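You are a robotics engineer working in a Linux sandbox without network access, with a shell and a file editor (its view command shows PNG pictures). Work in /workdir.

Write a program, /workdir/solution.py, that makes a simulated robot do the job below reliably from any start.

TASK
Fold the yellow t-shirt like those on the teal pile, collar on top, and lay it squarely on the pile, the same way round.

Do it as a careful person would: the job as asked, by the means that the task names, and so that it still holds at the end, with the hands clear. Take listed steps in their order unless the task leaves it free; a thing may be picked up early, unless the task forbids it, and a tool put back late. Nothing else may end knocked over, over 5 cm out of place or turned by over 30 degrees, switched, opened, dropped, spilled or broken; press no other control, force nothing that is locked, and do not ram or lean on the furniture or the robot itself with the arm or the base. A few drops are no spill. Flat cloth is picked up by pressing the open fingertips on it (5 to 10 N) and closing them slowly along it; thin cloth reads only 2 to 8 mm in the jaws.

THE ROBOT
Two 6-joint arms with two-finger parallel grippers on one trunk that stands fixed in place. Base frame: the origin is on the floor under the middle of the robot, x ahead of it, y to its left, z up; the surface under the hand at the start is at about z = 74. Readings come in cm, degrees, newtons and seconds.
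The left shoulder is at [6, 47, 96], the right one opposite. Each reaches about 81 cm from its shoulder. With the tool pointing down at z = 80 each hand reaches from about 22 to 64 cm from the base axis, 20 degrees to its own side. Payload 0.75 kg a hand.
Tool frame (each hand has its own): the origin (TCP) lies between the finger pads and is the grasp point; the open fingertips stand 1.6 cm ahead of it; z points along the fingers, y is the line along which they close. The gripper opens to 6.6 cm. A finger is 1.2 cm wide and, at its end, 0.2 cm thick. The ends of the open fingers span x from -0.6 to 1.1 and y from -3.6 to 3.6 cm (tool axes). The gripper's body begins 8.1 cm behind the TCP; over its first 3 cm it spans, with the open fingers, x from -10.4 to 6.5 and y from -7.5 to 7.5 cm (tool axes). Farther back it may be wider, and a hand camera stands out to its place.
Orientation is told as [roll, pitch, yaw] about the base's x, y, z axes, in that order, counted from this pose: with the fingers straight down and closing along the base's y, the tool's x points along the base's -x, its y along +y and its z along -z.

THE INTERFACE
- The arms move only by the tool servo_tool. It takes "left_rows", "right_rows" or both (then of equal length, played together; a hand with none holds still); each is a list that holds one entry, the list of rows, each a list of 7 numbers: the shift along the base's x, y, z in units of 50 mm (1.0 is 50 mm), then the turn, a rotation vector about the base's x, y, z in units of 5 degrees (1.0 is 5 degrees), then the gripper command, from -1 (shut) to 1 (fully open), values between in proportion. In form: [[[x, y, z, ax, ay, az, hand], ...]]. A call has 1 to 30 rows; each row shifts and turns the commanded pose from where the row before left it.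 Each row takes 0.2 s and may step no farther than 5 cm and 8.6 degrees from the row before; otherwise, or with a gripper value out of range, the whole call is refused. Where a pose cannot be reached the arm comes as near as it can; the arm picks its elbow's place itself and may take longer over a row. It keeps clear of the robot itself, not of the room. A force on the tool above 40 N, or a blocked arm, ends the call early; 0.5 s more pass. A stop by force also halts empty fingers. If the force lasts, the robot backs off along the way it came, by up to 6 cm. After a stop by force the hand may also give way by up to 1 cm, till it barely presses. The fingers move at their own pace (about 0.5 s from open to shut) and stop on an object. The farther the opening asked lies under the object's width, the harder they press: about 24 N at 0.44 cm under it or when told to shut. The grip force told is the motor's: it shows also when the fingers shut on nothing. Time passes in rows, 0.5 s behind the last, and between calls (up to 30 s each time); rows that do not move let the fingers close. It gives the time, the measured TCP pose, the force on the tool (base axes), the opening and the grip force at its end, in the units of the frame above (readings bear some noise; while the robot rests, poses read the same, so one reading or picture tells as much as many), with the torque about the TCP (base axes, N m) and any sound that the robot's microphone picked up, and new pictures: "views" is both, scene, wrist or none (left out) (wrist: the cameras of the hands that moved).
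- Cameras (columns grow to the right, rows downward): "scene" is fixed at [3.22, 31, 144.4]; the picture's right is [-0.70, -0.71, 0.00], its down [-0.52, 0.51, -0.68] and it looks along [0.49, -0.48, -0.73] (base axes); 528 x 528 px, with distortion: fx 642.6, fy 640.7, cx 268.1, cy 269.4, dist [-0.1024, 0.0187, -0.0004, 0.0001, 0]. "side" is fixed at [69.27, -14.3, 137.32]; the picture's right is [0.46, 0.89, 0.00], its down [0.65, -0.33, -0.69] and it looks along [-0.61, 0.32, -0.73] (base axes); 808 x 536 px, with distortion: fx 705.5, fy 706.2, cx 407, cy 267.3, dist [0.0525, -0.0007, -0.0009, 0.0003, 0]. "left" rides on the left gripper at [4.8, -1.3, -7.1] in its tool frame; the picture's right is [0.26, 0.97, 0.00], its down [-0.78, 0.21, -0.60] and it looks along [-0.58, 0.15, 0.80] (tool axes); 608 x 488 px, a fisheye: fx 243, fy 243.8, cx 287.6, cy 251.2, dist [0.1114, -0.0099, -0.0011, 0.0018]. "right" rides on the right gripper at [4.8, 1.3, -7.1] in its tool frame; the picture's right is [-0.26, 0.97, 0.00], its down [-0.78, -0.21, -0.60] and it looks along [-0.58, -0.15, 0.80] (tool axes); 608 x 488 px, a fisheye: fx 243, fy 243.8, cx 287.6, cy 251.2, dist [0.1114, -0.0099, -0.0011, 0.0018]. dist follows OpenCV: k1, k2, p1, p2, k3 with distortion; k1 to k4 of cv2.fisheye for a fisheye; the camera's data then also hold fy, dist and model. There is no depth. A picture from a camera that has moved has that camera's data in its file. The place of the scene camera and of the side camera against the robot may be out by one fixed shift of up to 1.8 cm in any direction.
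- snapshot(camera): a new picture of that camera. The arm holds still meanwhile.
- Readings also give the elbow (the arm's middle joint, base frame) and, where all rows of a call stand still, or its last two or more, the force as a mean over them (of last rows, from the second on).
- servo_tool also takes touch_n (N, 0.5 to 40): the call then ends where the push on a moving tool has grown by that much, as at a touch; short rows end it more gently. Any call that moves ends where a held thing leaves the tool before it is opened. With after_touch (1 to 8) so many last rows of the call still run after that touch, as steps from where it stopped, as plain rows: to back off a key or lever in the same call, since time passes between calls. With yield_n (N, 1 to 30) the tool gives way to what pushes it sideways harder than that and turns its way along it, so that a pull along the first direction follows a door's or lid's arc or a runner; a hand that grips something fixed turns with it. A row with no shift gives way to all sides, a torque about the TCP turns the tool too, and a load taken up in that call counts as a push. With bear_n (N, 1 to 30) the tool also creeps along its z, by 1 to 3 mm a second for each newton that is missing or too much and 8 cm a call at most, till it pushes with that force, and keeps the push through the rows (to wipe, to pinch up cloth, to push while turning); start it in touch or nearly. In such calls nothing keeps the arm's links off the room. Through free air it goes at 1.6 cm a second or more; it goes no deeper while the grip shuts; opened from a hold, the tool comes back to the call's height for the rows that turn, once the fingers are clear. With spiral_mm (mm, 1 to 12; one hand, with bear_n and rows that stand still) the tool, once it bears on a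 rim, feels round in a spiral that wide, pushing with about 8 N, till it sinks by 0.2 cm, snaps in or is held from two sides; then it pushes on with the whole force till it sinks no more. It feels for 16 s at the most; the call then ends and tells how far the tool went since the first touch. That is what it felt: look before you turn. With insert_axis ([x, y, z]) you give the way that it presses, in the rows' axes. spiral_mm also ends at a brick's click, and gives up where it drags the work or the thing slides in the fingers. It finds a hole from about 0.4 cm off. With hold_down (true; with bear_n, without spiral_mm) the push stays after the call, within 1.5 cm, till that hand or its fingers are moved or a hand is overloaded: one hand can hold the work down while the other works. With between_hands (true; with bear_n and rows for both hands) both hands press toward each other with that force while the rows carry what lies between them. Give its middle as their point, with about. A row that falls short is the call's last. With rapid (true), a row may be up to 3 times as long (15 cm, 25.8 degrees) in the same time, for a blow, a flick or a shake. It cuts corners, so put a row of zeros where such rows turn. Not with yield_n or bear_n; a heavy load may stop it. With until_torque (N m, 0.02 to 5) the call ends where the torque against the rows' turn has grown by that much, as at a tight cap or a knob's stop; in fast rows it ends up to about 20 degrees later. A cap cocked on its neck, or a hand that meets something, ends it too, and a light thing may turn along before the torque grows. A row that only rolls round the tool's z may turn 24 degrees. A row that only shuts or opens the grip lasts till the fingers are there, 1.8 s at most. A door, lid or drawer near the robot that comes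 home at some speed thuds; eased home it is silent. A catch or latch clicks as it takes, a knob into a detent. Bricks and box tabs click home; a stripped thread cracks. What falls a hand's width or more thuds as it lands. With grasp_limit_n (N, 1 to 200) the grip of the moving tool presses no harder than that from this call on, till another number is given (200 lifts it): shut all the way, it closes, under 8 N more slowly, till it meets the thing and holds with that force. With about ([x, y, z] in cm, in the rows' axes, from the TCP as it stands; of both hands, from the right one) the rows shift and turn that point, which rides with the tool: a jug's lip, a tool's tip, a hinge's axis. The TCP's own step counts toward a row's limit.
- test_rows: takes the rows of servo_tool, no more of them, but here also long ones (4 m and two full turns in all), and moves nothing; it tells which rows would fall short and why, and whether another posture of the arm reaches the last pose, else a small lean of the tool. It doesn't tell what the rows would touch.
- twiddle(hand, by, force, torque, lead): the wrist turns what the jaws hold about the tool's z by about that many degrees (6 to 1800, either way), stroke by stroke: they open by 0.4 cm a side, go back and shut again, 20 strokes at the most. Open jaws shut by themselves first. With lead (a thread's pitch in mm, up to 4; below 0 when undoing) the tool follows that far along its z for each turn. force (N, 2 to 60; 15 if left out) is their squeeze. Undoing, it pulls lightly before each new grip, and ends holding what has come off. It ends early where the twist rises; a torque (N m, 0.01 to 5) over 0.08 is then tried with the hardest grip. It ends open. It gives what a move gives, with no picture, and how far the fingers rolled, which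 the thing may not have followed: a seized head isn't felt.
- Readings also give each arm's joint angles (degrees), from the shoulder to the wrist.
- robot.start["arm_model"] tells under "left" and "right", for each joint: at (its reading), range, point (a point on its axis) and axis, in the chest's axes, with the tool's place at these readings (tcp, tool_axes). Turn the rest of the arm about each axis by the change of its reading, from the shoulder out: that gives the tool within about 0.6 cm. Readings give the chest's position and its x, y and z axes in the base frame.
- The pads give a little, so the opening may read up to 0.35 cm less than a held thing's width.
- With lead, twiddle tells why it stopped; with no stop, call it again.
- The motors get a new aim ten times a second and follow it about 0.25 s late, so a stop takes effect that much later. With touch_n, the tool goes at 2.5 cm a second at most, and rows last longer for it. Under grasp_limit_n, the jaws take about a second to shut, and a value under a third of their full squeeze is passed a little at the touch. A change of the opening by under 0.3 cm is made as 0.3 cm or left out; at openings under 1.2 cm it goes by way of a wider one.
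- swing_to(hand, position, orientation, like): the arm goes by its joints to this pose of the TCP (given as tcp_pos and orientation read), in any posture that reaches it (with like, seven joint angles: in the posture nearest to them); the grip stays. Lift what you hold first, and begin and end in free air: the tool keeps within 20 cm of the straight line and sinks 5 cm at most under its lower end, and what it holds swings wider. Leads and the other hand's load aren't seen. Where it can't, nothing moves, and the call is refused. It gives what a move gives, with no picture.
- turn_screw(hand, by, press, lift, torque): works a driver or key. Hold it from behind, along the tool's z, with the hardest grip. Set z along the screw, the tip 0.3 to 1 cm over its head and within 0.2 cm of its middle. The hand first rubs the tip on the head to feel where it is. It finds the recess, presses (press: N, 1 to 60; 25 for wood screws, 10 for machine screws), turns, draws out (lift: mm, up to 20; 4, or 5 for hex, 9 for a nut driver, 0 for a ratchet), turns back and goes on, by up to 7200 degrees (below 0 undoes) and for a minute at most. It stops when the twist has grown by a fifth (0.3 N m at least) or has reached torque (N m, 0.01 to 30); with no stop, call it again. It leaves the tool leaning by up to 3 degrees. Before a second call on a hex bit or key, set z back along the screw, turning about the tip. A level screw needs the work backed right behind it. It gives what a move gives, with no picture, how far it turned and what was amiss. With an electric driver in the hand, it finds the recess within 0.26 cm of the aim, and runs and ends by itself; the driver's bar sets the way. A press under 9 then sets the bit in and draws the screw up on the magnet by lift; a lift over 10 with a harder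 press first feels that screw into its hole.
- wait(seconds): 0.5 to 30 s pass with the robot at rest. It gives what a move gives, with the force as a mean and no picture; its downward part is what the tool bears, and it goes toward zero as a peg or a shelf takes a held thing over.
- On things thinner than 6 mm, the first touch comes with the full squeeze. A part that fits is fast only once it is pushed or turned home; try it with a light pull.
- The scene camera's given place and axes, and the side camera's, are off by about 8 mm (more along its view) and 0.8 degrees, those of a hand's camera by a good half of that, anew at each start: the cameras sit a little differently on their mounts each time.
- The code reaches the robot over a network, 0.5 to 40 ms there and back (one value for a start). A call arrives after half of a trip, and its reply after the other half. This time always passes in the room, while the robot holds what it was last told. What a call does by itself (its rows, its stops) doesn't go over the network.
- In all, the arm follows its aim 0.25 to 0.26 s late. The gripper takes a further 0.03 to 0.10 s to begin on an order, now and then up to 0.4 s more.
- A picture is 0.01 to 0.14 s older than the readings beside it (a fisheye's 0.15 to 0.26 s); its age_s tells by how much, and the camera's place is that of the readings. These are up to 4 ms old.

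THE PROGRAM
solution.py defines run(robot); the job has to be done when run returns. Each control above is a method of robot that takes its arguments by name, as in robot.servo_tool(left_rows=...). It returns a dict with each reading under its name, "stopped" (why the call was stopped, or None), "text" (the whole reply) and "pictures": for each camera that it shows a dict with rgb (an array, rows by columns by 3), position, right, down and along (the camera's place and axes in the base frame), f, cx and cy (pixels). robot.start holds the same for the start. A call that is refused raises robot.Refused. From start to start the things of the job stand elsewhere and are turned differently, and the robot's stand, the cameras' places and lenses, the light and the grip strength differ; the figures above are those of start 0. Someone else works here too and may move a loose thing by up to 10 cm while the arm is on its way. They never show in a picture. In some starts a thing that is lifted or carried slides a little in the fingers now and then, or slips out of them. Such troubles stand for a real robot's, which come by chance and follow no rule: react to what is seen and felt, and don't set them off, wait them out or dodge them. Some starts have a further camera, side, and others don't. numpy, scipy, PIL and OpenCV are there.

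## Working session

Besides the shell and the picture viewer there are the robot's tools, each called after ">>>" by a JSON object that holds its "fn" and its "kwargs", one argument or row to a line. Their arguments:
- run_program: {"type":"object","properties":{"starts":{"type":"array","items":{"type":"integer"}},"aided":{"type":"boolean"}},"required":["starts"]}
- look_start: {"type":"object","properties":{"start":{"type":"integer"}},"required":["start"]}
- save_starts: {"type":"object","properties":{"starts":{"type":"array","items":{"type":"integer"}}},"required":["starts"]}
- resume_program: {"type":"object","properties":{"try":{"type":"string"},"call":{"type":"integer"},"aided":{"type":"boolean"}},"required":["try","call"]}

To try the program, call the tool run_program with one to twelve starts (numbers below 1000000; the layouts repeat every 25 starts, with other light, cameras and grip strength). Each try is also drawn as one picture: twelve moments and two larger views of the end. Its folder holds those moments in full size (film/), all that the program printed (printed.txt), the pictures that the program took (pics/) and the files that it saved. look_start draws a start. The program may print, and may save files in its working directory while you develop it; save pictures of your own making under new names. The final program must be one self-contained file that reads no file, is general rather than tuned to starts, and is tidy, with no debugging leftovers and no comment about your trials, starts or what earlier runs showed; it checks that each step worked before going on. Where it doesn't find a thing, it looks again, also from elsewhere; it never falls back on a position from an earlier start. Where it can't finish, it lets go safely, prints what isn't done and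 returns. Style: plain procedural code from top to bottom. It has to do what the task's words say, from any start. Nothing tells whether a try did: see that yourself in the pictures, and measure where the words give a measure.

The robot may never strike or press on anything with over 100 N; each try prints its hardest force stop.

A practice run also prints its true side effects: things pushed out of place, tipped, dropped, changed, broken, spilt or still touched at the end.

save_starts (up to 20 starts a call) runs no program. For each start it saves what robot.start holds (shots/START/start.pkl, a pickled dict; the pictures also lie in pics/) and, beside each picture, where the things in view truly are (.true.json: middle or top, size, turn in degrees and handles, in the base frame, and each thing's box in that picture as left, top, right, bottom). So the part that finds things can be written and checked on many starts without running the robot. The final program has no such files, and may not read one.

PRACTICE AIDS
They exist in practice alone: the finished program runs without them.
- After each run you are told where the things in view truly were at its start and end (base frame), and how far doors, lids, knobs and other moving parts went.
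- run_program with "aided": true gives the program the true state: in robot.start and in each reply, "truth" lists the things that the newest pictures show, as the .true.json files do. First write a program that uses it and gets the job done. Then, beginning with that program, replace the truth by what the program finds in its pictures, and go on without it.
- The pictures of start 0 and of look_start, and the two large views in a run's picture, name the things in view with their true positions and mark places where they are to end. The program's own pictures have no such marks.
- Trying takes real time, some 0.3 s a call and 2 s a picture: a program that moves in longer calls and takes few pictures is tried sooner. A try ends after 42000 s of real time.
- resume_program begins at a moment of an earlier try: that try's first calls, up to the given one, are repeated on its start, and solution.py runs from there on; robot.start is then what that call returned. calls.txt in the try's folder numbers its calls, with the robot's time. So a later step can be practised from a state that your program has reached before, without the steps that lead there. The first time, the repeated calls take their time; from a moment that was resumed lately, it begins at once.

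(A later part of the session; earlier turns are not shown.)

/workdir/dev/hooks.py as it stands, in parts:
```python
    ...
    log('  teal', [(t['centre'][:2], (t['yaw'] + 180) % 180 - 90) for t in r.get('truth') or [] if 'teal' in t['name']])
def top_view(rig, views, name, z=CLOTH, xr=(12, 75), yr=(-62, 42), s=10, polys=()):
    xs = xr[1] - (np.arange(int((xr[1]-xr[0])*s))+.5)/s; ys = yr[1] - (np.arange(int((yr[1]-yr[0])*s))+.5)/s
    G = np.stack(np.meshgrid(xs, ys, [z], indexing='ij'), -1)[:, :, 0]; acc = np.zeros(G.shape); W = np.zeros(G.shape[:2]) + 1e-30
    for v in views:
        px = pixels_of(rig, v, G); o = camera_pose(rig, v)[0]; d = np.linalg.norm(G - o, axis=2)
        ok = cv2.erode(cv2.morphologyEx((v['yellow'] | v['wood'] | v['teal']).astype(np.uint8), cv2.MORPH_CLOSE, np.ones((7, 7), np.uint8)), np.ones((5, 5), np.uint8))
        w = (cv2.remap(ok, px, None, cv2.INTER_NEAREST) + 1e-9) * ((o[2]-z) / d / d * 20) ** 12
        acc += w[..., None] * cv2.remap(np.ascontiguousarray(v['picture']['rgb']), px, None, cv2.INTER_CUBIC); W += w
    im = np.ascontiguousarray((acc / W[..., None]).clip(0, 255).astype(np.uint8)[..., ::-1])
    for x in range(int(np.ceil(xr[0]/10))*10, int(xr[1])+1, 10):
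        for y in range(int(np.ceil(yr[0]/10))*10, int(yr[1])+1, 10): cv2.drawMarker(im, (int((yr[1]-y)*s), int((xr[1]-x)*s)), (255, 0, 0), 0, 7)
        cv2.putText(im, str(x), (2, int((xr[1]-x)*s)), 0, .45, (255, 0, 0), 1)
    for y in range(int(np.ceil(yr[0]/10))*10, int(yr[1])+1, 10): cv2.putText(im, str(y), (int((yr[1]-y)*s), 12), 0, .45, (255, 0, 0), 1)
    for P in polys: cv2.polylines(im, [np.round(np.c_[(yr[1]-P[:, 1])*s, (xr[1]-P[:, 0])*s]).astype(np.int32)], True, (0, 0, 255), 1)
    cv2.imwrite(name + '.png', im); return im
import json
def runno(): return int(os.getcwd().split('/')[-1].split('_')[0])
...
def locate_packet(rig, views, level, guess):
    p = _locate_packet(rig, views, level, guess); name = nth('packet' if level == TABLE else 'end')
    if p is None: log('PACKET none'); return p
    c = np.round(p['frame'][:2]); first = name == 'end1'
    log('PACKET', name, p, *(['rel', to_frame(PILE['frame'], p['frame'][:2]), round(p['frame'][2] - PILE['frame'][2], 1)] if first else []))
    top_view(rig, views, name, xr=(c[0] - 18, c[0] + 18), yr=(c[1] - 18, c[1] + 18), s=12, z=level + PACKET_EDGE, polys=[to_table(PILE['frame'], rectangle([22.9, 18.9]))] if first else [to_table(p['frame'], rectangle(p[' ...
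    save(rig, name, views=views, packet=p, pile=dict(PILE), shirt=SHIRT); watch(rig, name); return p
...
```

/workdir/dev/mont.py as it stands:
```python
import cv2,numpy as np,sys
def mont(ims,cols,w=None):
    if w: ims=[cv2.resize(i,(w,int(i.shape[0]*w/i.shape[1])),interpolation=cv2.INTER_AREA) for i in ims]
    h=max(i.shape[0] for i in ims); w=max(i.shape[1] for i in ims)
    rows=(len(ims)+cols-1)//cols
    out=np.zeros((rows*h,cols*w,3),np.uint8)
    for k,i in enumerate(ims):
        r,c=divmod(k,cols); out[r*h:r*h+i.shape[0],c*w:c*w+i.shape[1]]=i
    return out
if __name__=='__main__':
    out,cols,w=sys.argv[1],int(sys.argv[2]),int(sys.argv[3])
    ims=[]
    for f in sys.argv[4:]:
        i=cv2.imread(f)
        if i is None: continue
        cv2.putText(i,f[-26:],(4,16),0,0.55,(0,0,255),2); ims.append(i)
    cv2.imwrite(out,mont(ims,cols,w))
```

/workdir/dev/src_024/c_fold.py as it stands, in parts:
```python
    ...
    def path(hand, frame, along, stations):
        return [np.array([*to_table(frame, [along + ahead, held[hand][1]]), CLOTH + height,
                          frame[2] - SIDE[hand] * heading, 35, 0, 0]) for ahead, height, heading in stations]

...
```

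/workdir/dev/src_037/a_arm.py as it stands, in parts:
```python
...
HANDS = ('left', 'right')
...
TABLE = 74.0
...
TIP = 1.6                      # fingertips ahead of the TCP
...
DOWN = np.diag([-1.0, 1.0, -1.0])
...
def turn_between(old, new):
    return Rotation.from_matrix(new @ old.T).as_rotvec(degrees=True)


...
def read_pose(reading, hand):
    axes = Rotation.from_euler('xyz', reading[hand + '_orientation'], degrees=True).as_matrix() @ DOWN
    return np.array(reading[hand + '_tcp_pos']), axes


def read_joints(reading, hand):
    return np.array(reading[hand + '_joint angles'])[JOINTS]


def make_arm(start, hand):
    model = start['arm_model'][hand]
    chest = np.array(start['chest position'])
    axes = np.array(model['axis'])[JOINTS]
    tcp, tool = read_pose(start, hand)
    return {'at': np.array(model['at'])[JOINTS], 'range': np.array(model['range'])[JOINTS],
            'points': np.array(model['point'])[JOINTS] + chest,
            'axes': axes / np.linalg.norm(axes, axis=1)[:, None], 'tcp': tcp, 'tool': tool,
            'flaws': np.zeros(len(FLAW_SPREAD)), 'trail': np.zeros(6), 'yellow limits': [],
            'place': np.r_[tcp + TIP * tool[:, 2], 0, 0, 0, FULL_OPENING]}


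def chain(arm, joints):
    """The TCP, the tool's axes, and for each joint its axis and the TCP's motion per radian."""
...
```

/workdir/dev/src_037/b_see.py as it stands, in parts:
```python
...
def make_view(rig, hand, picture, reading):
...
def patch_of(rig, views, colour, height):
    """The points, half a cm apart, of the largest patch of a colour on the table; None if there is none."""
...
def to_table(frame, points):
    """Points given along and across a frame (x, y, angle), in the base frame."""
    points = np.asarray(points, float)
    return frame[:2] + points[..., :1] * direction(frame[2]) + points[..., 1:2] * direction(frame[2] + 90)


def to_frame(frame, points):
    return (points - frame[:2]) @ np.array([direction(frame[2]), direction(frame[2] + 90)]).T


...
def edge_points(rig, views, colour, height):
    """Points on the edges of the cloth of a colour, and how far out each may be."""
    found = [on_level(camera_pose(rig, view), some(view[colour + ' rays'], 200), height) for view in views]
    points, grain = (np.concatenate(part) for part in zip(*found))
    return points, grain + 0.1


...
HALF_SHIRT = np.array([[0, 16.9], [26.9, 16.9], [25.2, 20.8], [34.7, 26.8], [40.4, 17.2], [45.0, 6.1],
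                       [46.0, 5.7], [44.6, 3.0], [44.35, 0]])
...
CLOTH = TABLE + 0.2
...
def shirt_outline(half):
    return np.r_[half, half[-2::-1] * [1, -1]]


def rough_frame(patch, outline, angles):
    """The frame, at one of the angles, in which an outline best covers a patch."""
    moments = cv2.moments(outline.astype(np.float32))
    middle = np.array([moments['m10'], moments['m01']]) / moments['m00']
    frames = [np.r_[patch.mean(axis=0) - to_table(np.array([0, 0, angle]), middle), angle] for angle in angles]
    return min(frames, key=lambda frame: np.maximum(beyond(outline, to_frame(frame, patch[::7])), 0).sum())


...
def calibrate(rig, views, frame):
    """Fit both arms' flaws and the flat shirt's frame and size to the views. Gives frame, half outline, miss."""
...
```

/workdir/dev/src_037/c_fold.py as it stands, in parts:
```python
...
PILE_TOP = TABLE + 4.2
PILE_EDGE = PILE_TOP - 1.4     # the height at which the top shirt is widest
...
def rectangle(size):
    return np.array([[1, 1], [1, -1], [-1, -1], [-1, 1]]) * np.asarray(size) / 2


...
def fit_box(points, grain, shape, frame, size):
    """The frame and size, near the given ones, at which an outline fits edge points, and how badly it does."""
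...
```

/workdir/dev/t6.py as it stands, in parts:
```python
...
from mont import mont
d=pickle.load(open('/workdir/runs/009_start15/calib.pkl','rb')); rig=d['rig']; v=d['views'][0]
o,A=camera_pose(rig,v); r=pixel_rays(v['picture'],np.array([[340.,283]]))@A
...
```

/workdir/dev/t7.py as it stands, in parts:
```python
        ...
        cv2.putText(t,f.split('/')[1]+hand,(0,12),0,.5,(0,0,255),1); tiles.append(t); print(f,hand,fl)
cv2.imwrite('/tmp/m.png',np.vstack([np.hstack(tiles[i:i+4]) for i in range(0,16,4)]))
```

View /workdir/runs/037_start214/film.png

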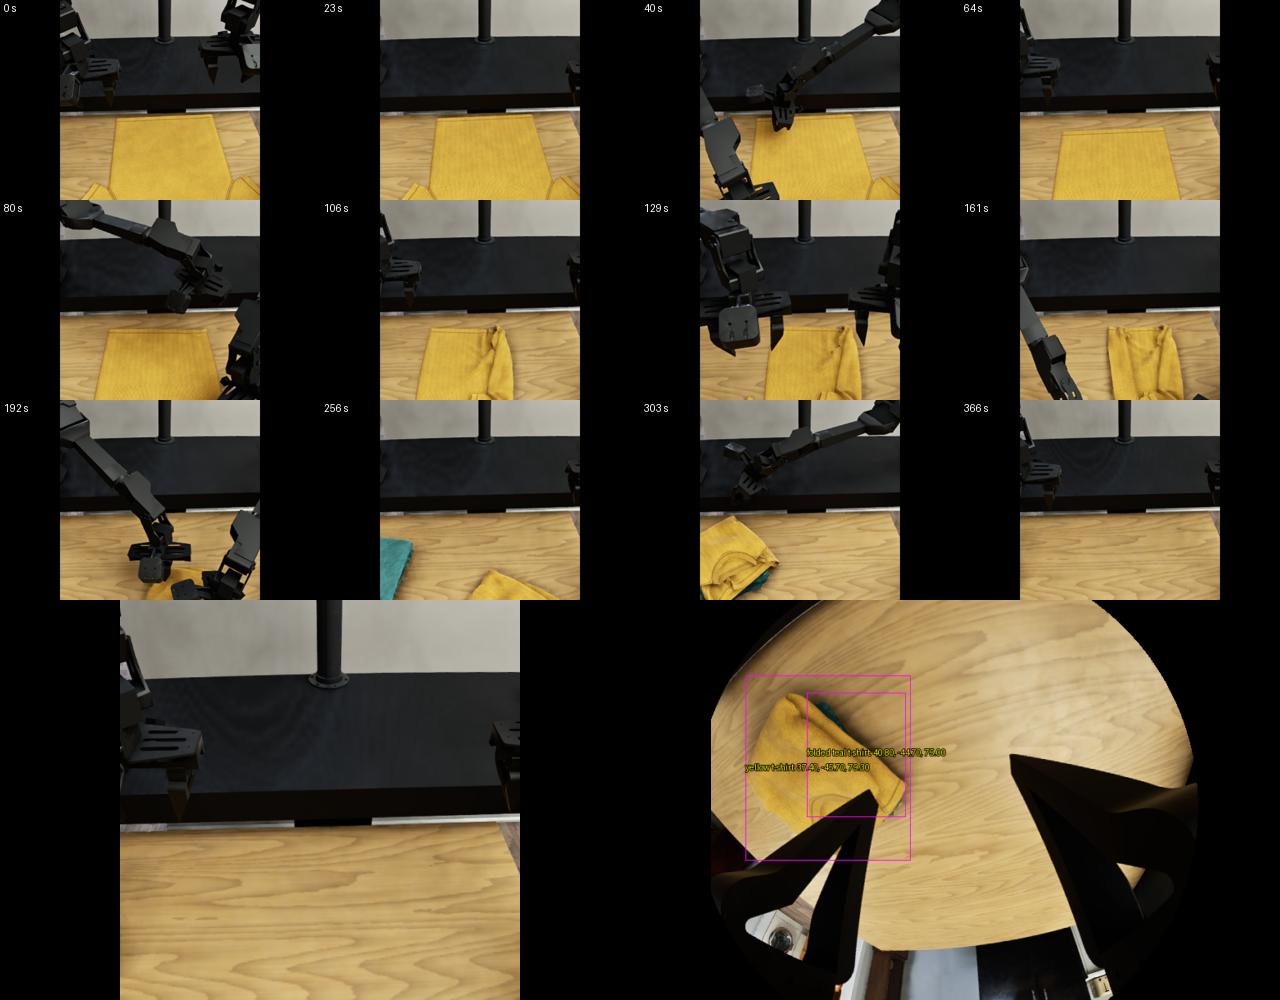

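>>> {"fn": "save_starts", "kwargs": {
  "starts": [206,210,215,204,221,217,219,224,214,201,209,208]
}}

```text
shots/206: start.pkl, pics/000_scene.true.json, pics/000_right.true.json, pics/000_left.true.json, pics/000_side.true.json
shots/210: start.pkl, pics/000_scene.true.json, pics/000_right.true.json, pics/000_left.true.json, pics/000_side.true.json
shots/215: start.pkl, pics/000_scene.true.json, pics/000_right.true.json, pics/000_left.true.json, pics/000_side.true.json
shots/204: start.pkl, pics/000_scene.true.json, pics/000_right.true.json, pics/000_left.true.json, pics/000_side.true.json
shots/221: start.pkl, pics/000_scene.true.json, pics/000_right.true.json, pics/000_left.true.json, pics/000_side.true.json
shots/217: start.pkl, pics/000_scene.true.json, pics/000_right.true.json, pics/000_left.true.json, pics/000_side.true.json
shots/219: start.pkl, pics/000_scene.true.json, pics/000_right.true.json, pics/000_left.true.json, pics/000_side.true.json
shots/224: start.pkl, pics/000_scene.true.json, pics/000_right.true.json, pics/000_left.true.json, pics/000_side.true.json
shots/214: start.pkl, pics/000_scene.true.json, pics/000_right.true.json, pics/000_left.true.json, pics/000_side.true.json
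shots/201: start.pkl, pics/000_scene.true.json, pics/000_right.true.json, pics/000_left.true.json, pics/000_side.true.json
shots/209: start.pkl, pics/000_scene.true.json, pics/000_right.true.json, pics/000_left.true.json, pics/000_side.true.json
shots/208: start.pkl, pics/000_scene.true.json, pics/000_right.true.json, pics/000_left.true.json, pics/000_side.true.json
```

```bash
cd /workdir && ls runs/037_start214/pics | grep png | tr '\n' ' '; ls shots | tr '\n' ' '
```

```text
000_left.png 000_right.png 000_scene.png 000_side.png 002_left.png 003_right.png 005_left.png 006_right.png 009_left.png 010_right.png 012_left.png 013_right.png 016_left.png 017_right.png 019_left.png 020_right.png 024_right.png 027_right.png 029_right.png 033_left.png 034_right.png 036_left.png 037_right.png 051_left.png 052_right.png 054_left.png 055_right.png 068_left.png 069_right.png 071_left.png 072_right.png 076_left.png 077_right.png 086_right.png 094_right.png 108_left.png 109_right.png 111_left.png 112_right.png 124_left.png 125_right.png 128_left.png 129_right.png 132_right.png 133_left.png 147_left.png 148_right.png 150_left.png 151_right.png 153_left.png 154_right.png 167_left.png 168_right.png 171_left.png 172_right.png 183_left.png 184_right.png 187_left.png 188_right.png 191_right.png 193_right.png 195_right.png 199_right.png 208_right.png 210_right.png 212_right.png 223_right.png 225_right.png 227_right.png 230_left.png 231_right.png 240_left.png 241_right.png 247_right.png 249_right.png 251_right.png 260_right.png 262_right.png 265_right.png 274_right.png 276_right.png 278_right.png 0 1 10 11 12 13 14 15 16 17 18 19 2 20 201 204 206 208 209 21 210 214 215 217 219 22 221 224 23 24 3 4 5 6 7 8 9 
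```

```bash
cd /workdir && cat > dev/replay.py <<'E'
"""replay.py RUN starts...: calibrated top views of a clean run (needs save_starts for those starts)."""
import sys, os, glob, json, pickle
from PIL import Image
exec(''.join(open(f).read() for f in sorted(glob.glob('/workdir/src/*.py'))))
H = open('/workdir/dev/hooks.py').read(); exec(H[H.index('def top_view'):H.index('import json')])
np.set_printoptions(precision=1, suppress=True, linewidth=200)
def load(run, s):
    d = f'/workdir/runs/{run}_start{s}'; start = pickle.load(open(f'/workdir/shots/{s}/start.pkl', 'rb'))
    rig = {'now': start, **{h: make_arm(start, h) for h in HANDS}}; mount = {}; views = []; J = {h: read_joints(start, h) for h in HANDS}
    for h in HANDS:
        p = start['pictures'][h]; tcp, tool = read_pose(start, h)
        mount[h] = (np.array(p['position']) - tcp) @ tool, np.array([p['right'], p['down'], p['along']]) @ tool
    for f in sorted(glob.glob(d + '/pics/*.json')):
        n, h = os.path.basename(f)[:-5].split('_')
        if int(n) == 0 or h not in HANDS: continue
        p = json.load(open(f)); p['rgb'] = np.array(Image.open(f[:-4] + 'png').convert('RGB'))
        T = Rotation.from_matrix(np.array([p['right'], p['down'], p['along']]).T @ mount[h][1]).as_matrix(); P = np.array(p['position']) - T @ mount[h][0]
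        j = read_joints(start, h)
        for _ in range(80):
            tcp, tool, axes, motion = chain(rig[h], j); miss = np.r_[P - tcp, 20 * np.radians(turn_between(tool, T))]
            if np.abs(miss).max() < 0.002: break
            S = np.r_[motion.T, 20 * axes.T]; st = np.degrees(np.linalg.solve(S.T @ S + 0.5 * np.eye(6), S.T @ miss)); j = j + st * min(1, 10 / np.abs(st).max())
        r = {h + '_tcp_pos': P, h + '_orientation': Rotation.from_matrix(T @ DOWN).as_euler('xyz', degrees=True), h + '_joint angles': np.insert(j, 2, 0)}
        v = make_view(rig, h, p, r); v['n'] = int(n); v['tip'] = P + TIP * T[:, 2]; views.append(v)
    c = d + '/calib.pkl'
    if not os.path.exists(c):
        sv = views[:12]; out = calibrate(rig, sv, rough_frame(patch_of(rig, sv, 'yellow', CLOTH), shirt_outline(HALF_SHIRT), range(-180, 180, 5)))
        pickle.dump((out, {h: rig[h]['flaws'] for h in HANDS}), open(c, 'wb'))
    out, fl = pickle.load(open(c, 'rb'))
    for h in HANDS: rig[h]['flaws'] = fl[h]
    groups, i, V = [], 0, views[12:]
    while i < len(V):
        hs = ''.join(v['hand'][0] if v['tip'][2] > 93.5 else '.' for v in V[i:i + 4])
        k = 4 if hs == 'lrlr' else 3 if hs[:3] == 'rrr' else 1
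        groups.append(V[i:i + k]); i += k
    return d, rig, out, views, groups
def upright(rig, g, frame, z, name, w=28, l=28, polys=()):
    c = np.round(frame[:2]); R = max(w, l) * .72
    im = top_view(rig, g, '/tmp/tv%d' % os.getpid(), z=z, xr=(c[0] - R, c[0] + R), yr=(c[1] - R, c[1] + R), s=14, polys=polys)
    cen = np.array([R - (frame[1] - c[1]), R - (frame[0] - c[0])]) * 14; M = cv2.getRotationMatrix2D(tuple(cen), -frame[2], 1); M[:, 2] += np.array([w, l]) * 7 - cen
    cv2.imwrite(name, cv2.warpAffine(im, M, (w * 14, l * 14), flags=cv2.INTER_CUBIC))
if __name__ == '__main__':
    for s in sys.argv[2:]:
        d, rig, out, views, groups = load(sys.argv[1], s); pile = None; k = {}; line = []; guess = 180
        def name(t):
            k[t] = k.get(t, 0) + 1; return f'{d}/v_{t}{k[t]}.png'
        for g in groups:
            if len(g) == 1: line.append(f"{g[0]['n']}{g[0]['hand'][0]}"); continue
            if len(g) == 4:
                patch = patch_of(rig, g, 'yellow', CLOTH); area = len(patch) / 4
                if area > 600:
                    t = 'flat' if area > 1450 else 'half' if area > 1000 else 'strip'; line.append(t)
                    upright(rig, g, np.array([45, patch[:, 1].mean(), 0]), CLOTH + .3, name(t), 28 if t == 'strip' else 56, 56)
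                else:
                    p = locate_packet(rig, g, TABLE, {'frame': [0, 0, guess], 'size': np.array([22, 19.])}); guess = 50
                    upright(rig, g, p['frame'], TABLE + 1, name('packet')); line.append(f"packet{p['frame']}{p['size']}")
            else:
                patch = patch_of(rig, g, 'teal', PILE_EDGE)
                if patch is not None and len(patch) > 1300:
                    m, size, a = cv2.minAreaRect(patch.astype(np.float32)); a = (a + 90 * (size[0] < size[1]) + 90) % 180 - 90
                    pile = fit_box(*edge_points(rig, g, 'teal', PILE_EDGE), collar_shape, [*m, a], sorted(size, reverse=True)); line.append(f"pile{pile['frame'].round()}"); ang = pile['frame'][2]
                else:
                    p = locate_packet(rig, g, PILE_TOP, {'frame': [0, 0, ang], 'size': np.array([22, 19.])}); first = 'load' not in k
                    if first: ang = pickle.load(open('/workdir/dev/layouts.pkl', 'rb'))[int(s) % 25][1][2]
                    upright(rig, g, pile['frame'] if first else p['frame'], PILE_TOP + 1, name('load'), 32, 32, [to_table(pile['frame'], rectangle([22.9, 18.9]))] if first else [])
                    line.append(f"load{p['frame'].round()}" + (f"{p['size']} rel{to_frame(pile['frame'], p['frame'][:2])}" if first else ''))
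        print(s, round(out[2], 1), re.sub(r' +', ' ', ' '.join(line)).replace('. ', ' ').replace('.]', ']').replace('[ ', '['))
E
cat > dev/show.py <<'E'
"""show.py RUN names(comma; glob, last match) starts... -> /tmp/m.png"""
import sys, cv2, glob, numpy as np
r, names, S = sys.argv[1], sys.argv[2].split(','), sys.argv[3:]; w = min(1800 // len(S), 440); rows = []
for n in names:
    ims = [cv2.imread(f[-1]) if f else None for f in (sorted(glob.glob(f'/workdir/runs/{r}_start{s}/v_{n}.png')) for s in S)]
    sh = next(i for i in ims if i is not None).shape; h = int(w * sh[0] / sh[1]); out = []
    for s, im in zip(S, ims):
        im = np.zeros((h, w, 3), np.uint8) if im is None else cv2.resize(im, (w, h), interpolation=cv2.INTER_AREA); cv2.putText(im, s, (3, h - 6), 0, .6, (0, 0, 255), 2); out.append(im)
    rows.append(np.hstack(out))
cv2.imwrite('/tmp/m.png', np.vstack(rows))
E
export OMP_NUM_THREADS=1 OPENBLAS_NUM_THREADS=1; (python3 dev/replay.py 037 206 210 215 204 221 217 > /tmp/a.txt 2>&1 &  python3 dev/replay.py 037 219 224 214 201 209 208 > /tmp/b.txt 2>&1; wait); cat /tmp/a.txt /tmp/b.txt
```

```text
206 0.9 pile[51 -37 -13] flat flat 57r 58l half half 98l 99r strip 119l 120r packet[32.5 -4.4 168.8][21.2 19.1] packet[53.4 2.7 48.6][21.5 18.8] pile[51 -37 -12] 164r pile[52 -46 28] pile[42 -26 -56] pile[44 -28 35] pile[39 -21 37] 225l 226r 235l 236r load[38 -21 41][21.8 18.7] rel[-0.9 0.5] load[43 -35 0] load[50 -36 -10]
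210 0.9 pile[30 -40 3] flat flat flat 75l 76r half half 115r 116l strip 136l 137r packet[31.7 2.1 176.5][21.6 18.4] packet[53.6 2.9 52 ][22 18.7] pile[29 -40 3] 182r pile[32 -62 14] pile[37 -41 -36] pile[39 -23 29] 227l 228r 237l 238r load[38 -23 29][22.7 18.5] rel[-1 0.4] load[44 -38 13] load[30 -41 5] load[30 -54 -6] load[31 -40 3]
215 1.1 pile[36 -48 -20] flat flat flat 75l 76r half half 115r 116l strip 136l 137r packet[33.1 3.2 181.8][20.2 21.6] packet[53.8 2.5 51.2][20.4 20.4] pile[36 -48 -20] 182r pile[41 -33 -8] pile[40 -23 32] 214l 215r 224l 225r load[39 -23 34][21.5 20.5] rel[-0.5 0.6] load[40 -36 -23] load[35 -47 -19]
204 0.9 pile[36 -31 -8] flat flat 58r 59l half half 98l 99r strip 119l 120r packet[32.6 -3.4 180.4][20.8 19.7] packet[53.3 3.3 52.2][20.9 19.8] pile[36 -31 -8] 166r pile[37 -17 3] pile[39 -23 29] 197l 198r 207l 208r load[38 -23 32][21.3 20.1] rel[-1.2 0.3] load[40 -31 1] load[35 -30 2]
221 1.0 pile[36 -42 11] flat flat 58r 59l half half 98l 99r strip 120l 121r packet[31.9 -2.9 181 ][21.3 19.1] packet[53.4 3.1 49.8][21.6 19 ] pile[36 -42 10] 168r pile[38 -32 -34] pile[40 -21 21] 199l 200r 209l 210r load[39 -21 25][22.3 19.1] rel[-0.6 0.3] load[44 -40 10] load[35 -42 17]
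217 0.9 pile[45 -44 -26] flat flat flat 75l 76r half half 115r 116l strip 136l 137r packet[32.3 3.1 182.1][20.8 19.9] packet[53.7 2.7 51.6][21.2 19.7] pile[45 -44 -26] 182r pile[45 -31 37] pile[40 -23 35] 213l 214r 223l 224r load[39 -23 37][21.5 19.8] rel[-0.9 0.3] load[44 -33 -64] load[44 -44 -24]
219 0.8 pile[36 -32 35] flat flat 58r 59l half half 98l 99r strip 120l 121r packet[32 -3.7 182.6][20.7 20.3] packet[53.1 3.5 52.6][20.6 20.1] pile[36 -32 35] 166r pile[41 -40 23] pile[47 -37 25] pile[40 -23 33] 211l 212r 221l 222r load[38 -24 38][20.7 19.5] rel[-2 0.1] load[40 -29 21] load[37 -31 28] load[37 -31 29] load[36 -31 30] load[37 -31 30] load[37 -31 30]
224 0.8 pile[35 -34 -28] flat flat flat 74r 75l half half 114l 115r strip 135l 136r packet[31.4 -3.8 175.5][20.9 21.9] packet[53.4 2.9 51.9][21.2 19.8] pile[35 -34 -27] 181r pile[37 -18 18] pile[39 -23 29] 211l 212r 221l 222r load[38 -23 28][22.1 20.6] rel[-1.1 0.4] load[36 -20 -70] load[35 -33 -30]
214 0.8 pile[41 -46 18] flat flat flat 76l 77r 86r 94r half half 132r 133l strip 153l 154r packet[31.2 3.5 183.8][21.1 20.9] packet[53 3.3 56.2][20.9 20.5] pile[41 -46 18] 199r pile[40 -33 -9] pile[38 -24 33] 230l 231r 240l 241r load[37 -24 42][22.6 20.6] rel[-0.3 0.5] load[44 -46 8] load[39 -45 21]
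201 0.9 pile[49 -31 4] flat flat flat 74r 75l half half 115l 116r half 137l 138r strip 158l 159r packet[32.1 -2.3 177.5][21.5 20.7] packet[53.3 3.2 52.5][21.2 20.5] pile[49 -31 4] 202r pile[53 -40 45] pile[40 -23 35] 233l 234r 243l 244r load[39 -23 43][22.6 20.2] rel[-0.5 0.3] load[43 -32 18] load[49 -31 12]
209 0.9 pile[46 -42 28] flat flat 57r 58l half half 97l 98r strip 119l 120r packet[30.3 -2.6 177.6][22 19.6] packet[53.4 2.4 50 ][22.8 19.1] pile[46 -42 28] 166r pile[46 -42 28] 176r pile[46 -42 28] 186r pile[46 -42 28] 196r pile[46 -42 28] 206r pile[46 -42 28] 216r pile[46 -42 28] 226r pile[46 -42 28] 236r pile[46 -42 28] 246r pile[46 -42 28]
208 0.8 pile[43 -34 -6] flat flat flat 74r 75l half half 114l 115r strip 135l 136r packet[32.6 -3.3 182.6][20.8 19.2] packet[53.3 2.7 51.7][21.2 19.2] pile[43 -34 -7] 181r pile[41 -33 -5] pile[39 -22 32] 212l 213r 222l 223r load[38 -22 34][21.7 19.6] rel[-0.6 0.5] load[40 -26 32] load[42 -33 -5]
```

```bash
cd /workdir && python3 dev/show.py 037 'strip*,packet2,load1,load*' 206 210 215 204 221 217 && cp /tmp/m.png /tmp/m1.png && python3 dev/show.py 037 'strip*,packet2,load1,load*' 219 224 214 201 209 208
```

```text
(no output)
```

View /tmp/m1.png

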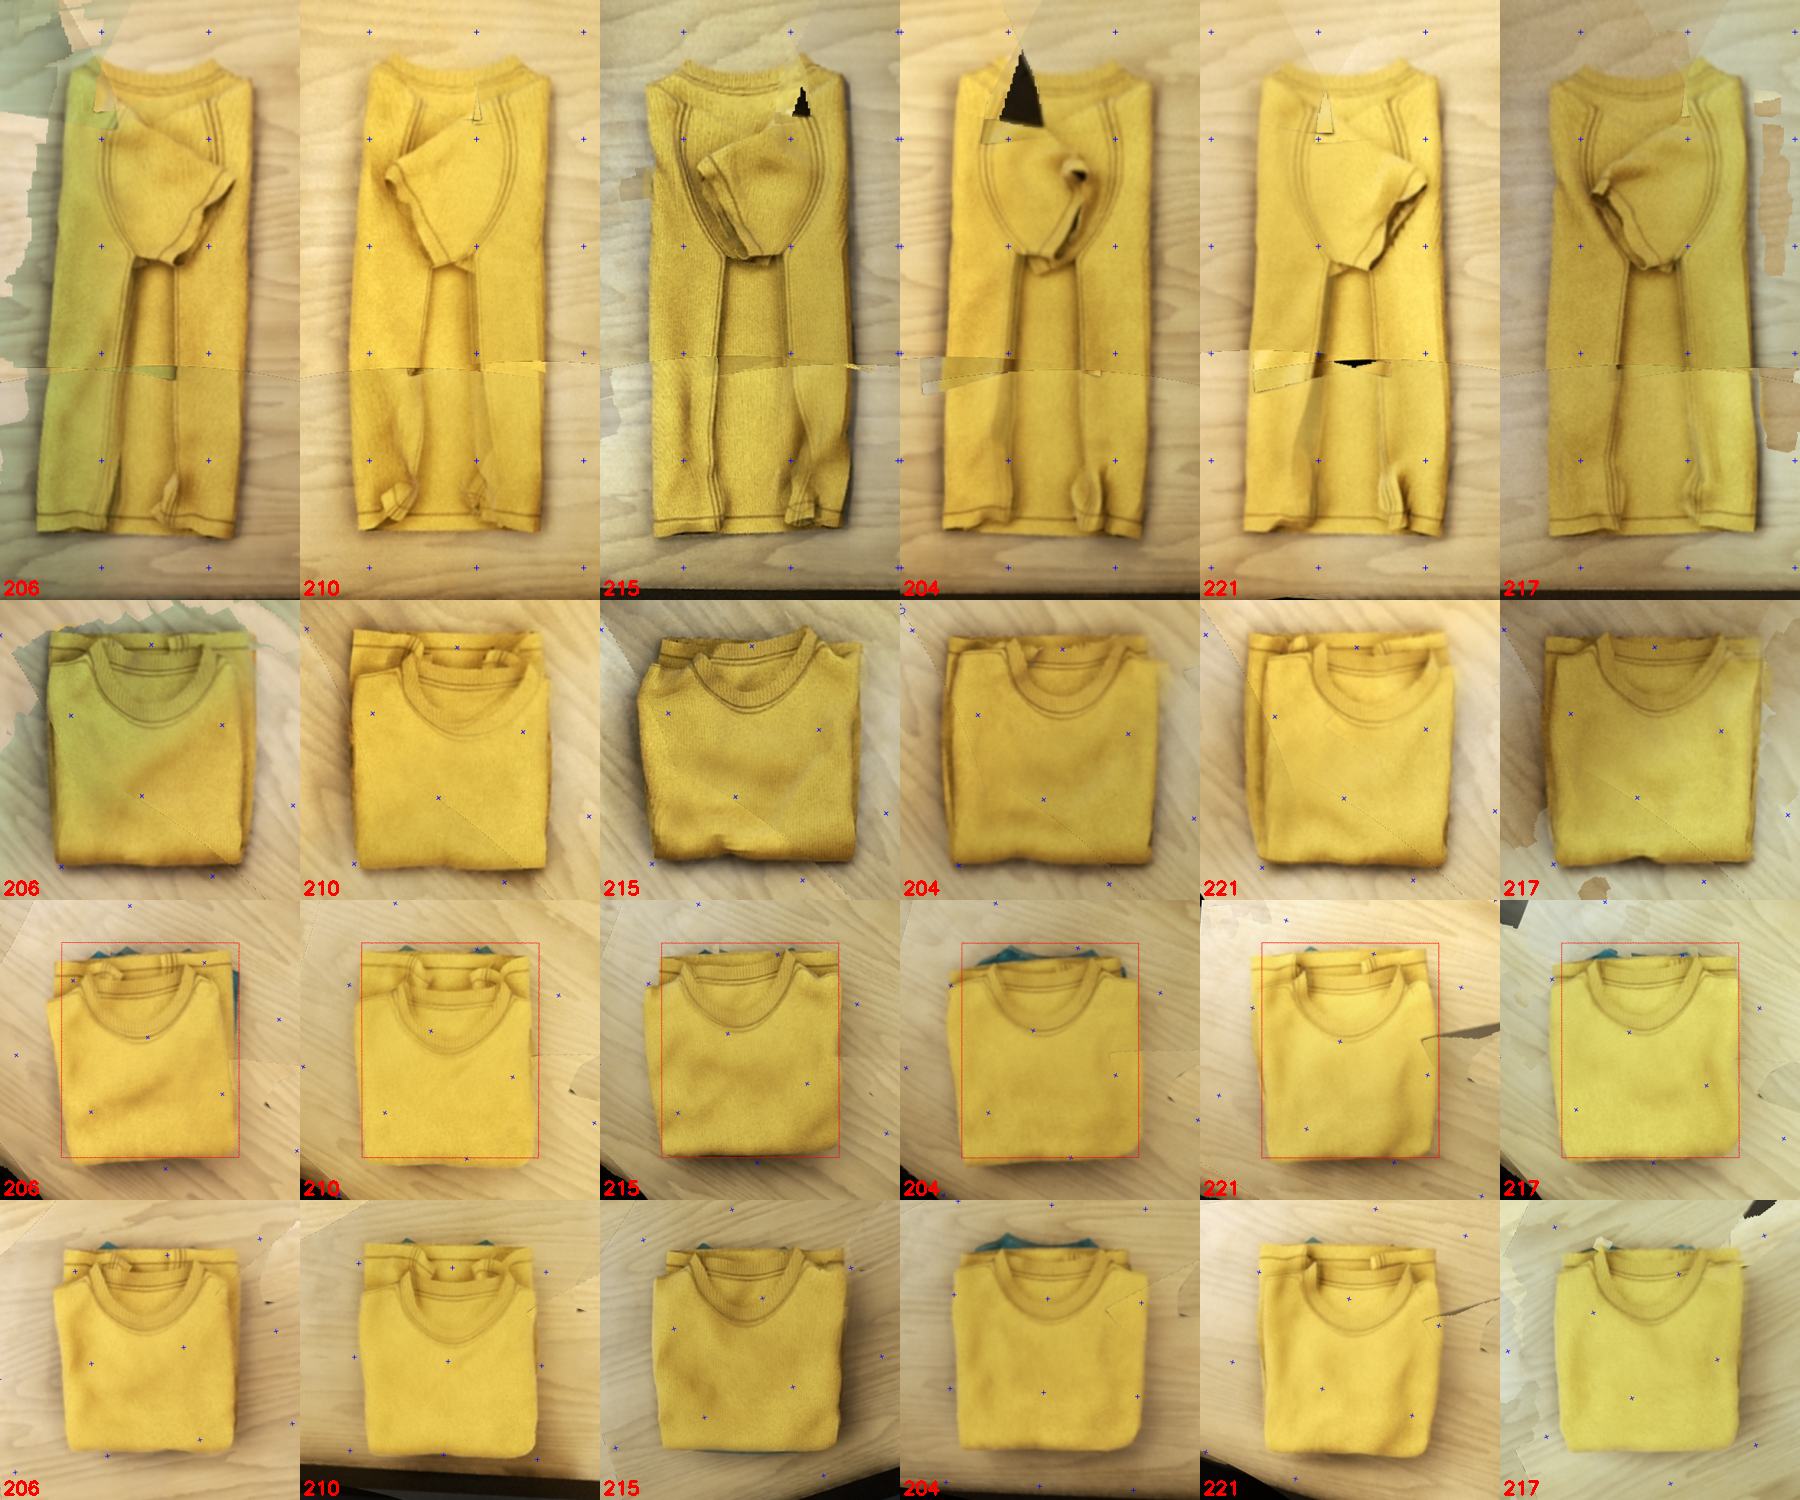

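View /tmp/m.png

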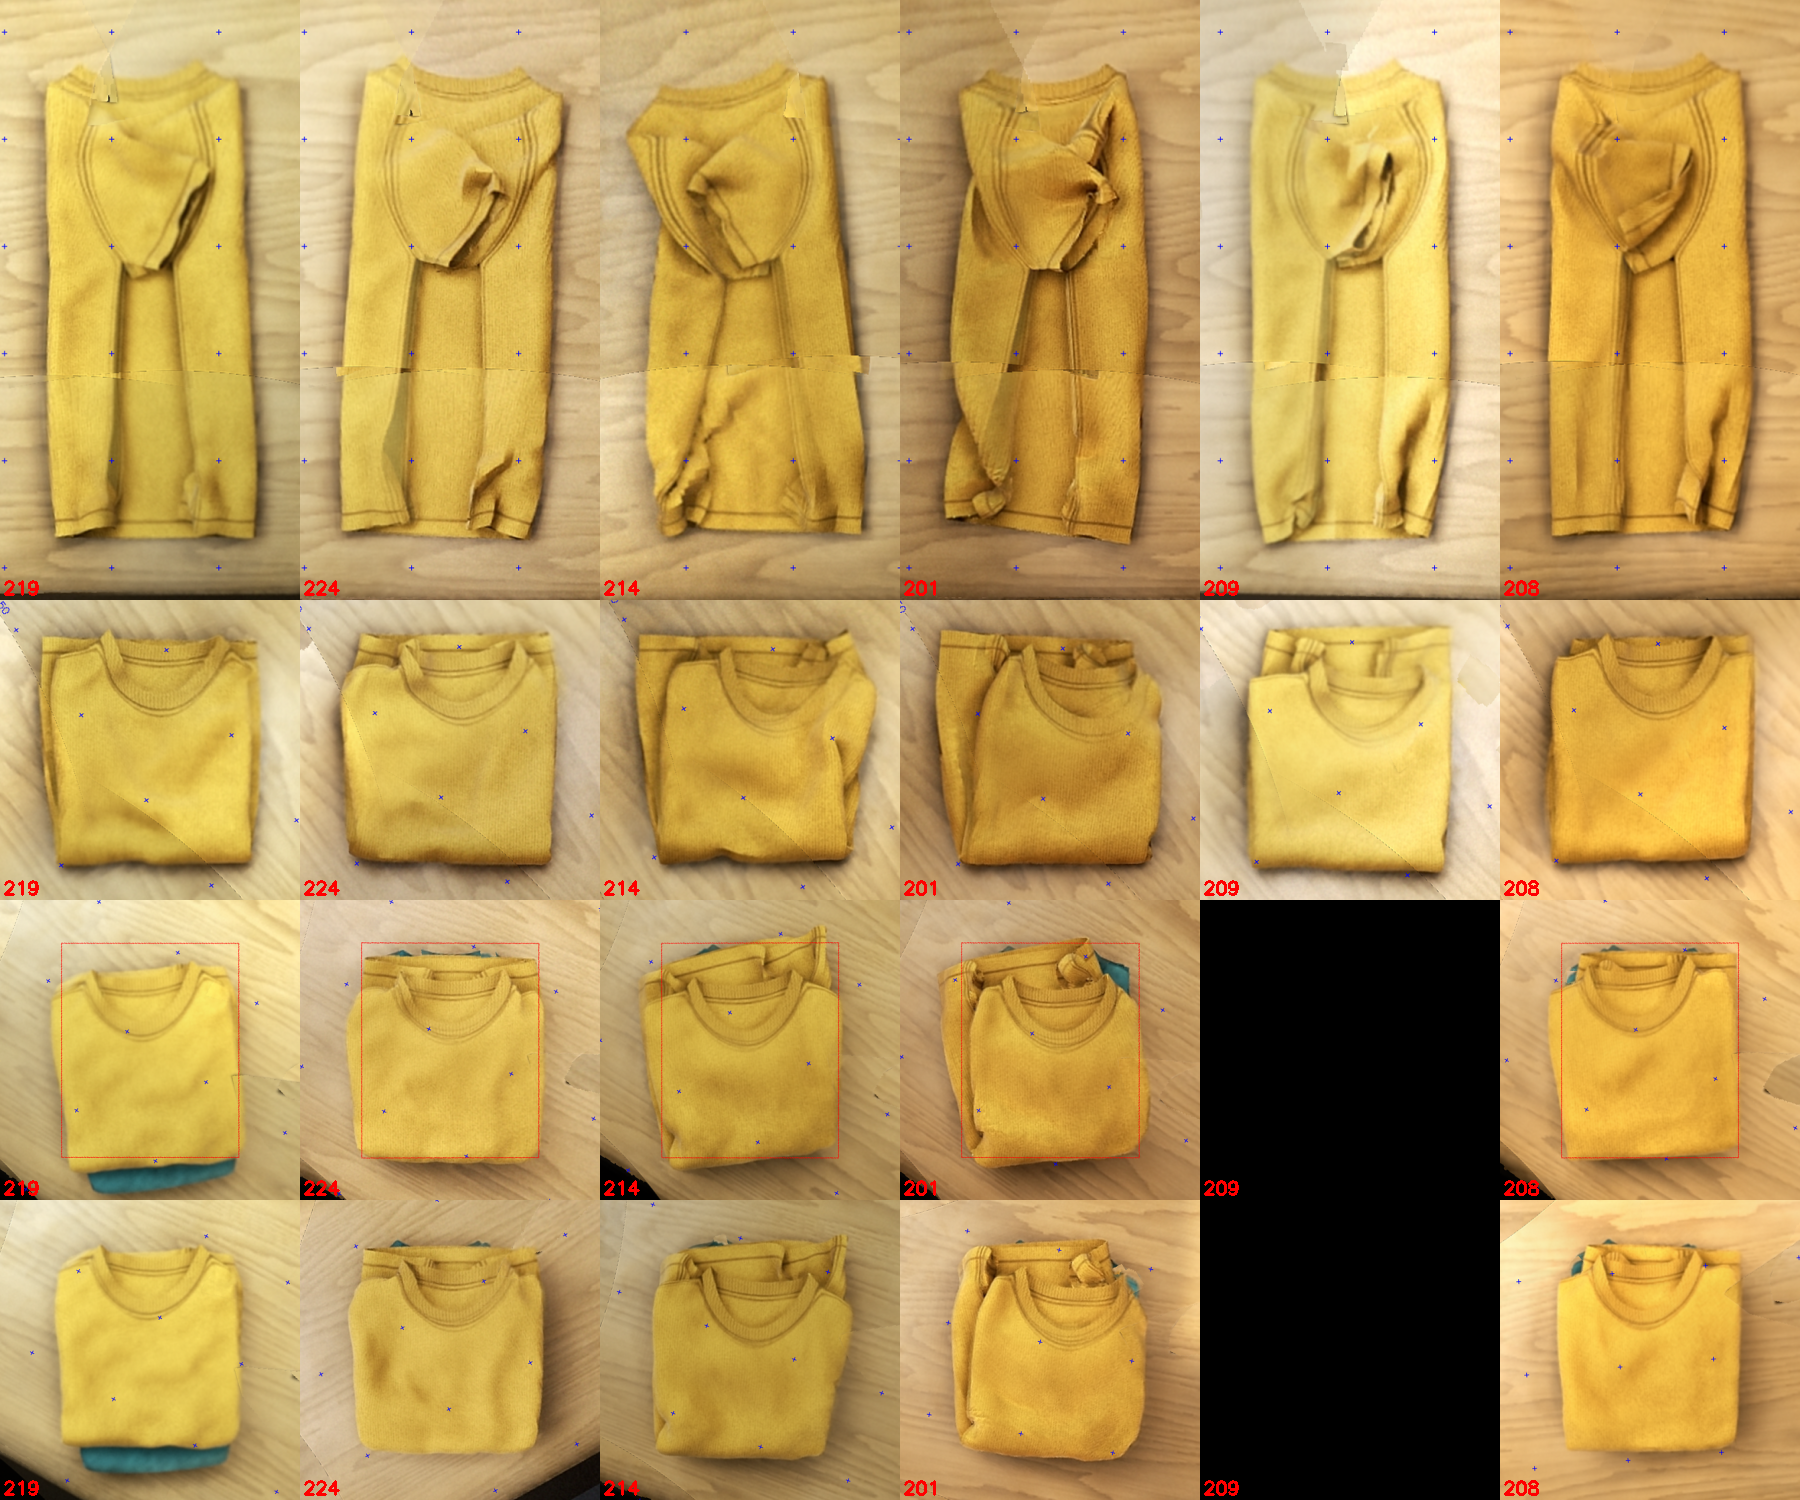

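```bash
cd /workdir && ls runs/037_start201/pics | grep png | sed -n 28,48p | tr '\n' ' '; sed -n 84,125p runs/037_start201/calls.txt | tr '\n' ';'; python3 dev/mont.py /tmp/m.png 3 600 runs/037_start214/pics/{077,086,094}_right.png runs/037_start201/pics/{116,138}_right.png runs/037_start209/pics/166_right.png; python3 dev/mont.py /tmp/m1.png 3 600 runs/037_start214/v_half1.png runs/037_start201/v_half{2,3}.png
```

```text
066_left.png 067_right.png 070_left.png 071_right.png 074_right.png 075_left.png 089_left.png 090_right.png 093_left.png 094_right.png 107_left.png 108_right.png 110_left.png 111_right.png 115_left.png 116_right.png 129_left.png 130_right.png 132_left.png 133_right.png 137_left.png 84 98.9 s servo_tool;85 101.6 s servo_tool;86 103.3 s servo_tool;87 106.2 s servo_tool;88 107.5 s servo_tool;89 107.6 s snapshot;90 107.6 s snapshot;91 109.6 s servo_tool;92 109.6 s snapshot;93 109.7 s snapshot;94 111.4 s servo_tool;95 114.1 s servo_tool;96 114.2 s snapshot;97 114.2 s snapshot;98 116.0 s servo_tool;99 116.9 s servo_tool;100 118.5 s servo_tool;101 120.4 s servo_tool;102 121.5 s servo_tool;103 123.8 s servo_tool;104 126.3 s servo_tool;105 128.4 s servo_tool;106 130.9 s servo_tool;107 132.3 s servo_tool;108 132.3 s snapshot;109 132.4 s snapshot;110 134.3 s servo_tool;111 134.4 s snapshot;112 134.4 s snapshot;113 136.2 s servo_tool;114 139.1 s servo_tool;115 139.1 s snapshot;116 139.2 s snapshot;117 140.6 s servo_tool;118 141.5 s servo_tool;119 143.0 s servo_tool;120 145.0 s servo_tool;121 145.9 s servo_tool;122 149.2 s servo_tool;123 150.6 s servo_tool;124 152.7 s servo_tool;125 156.0 s servo_tool;
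```

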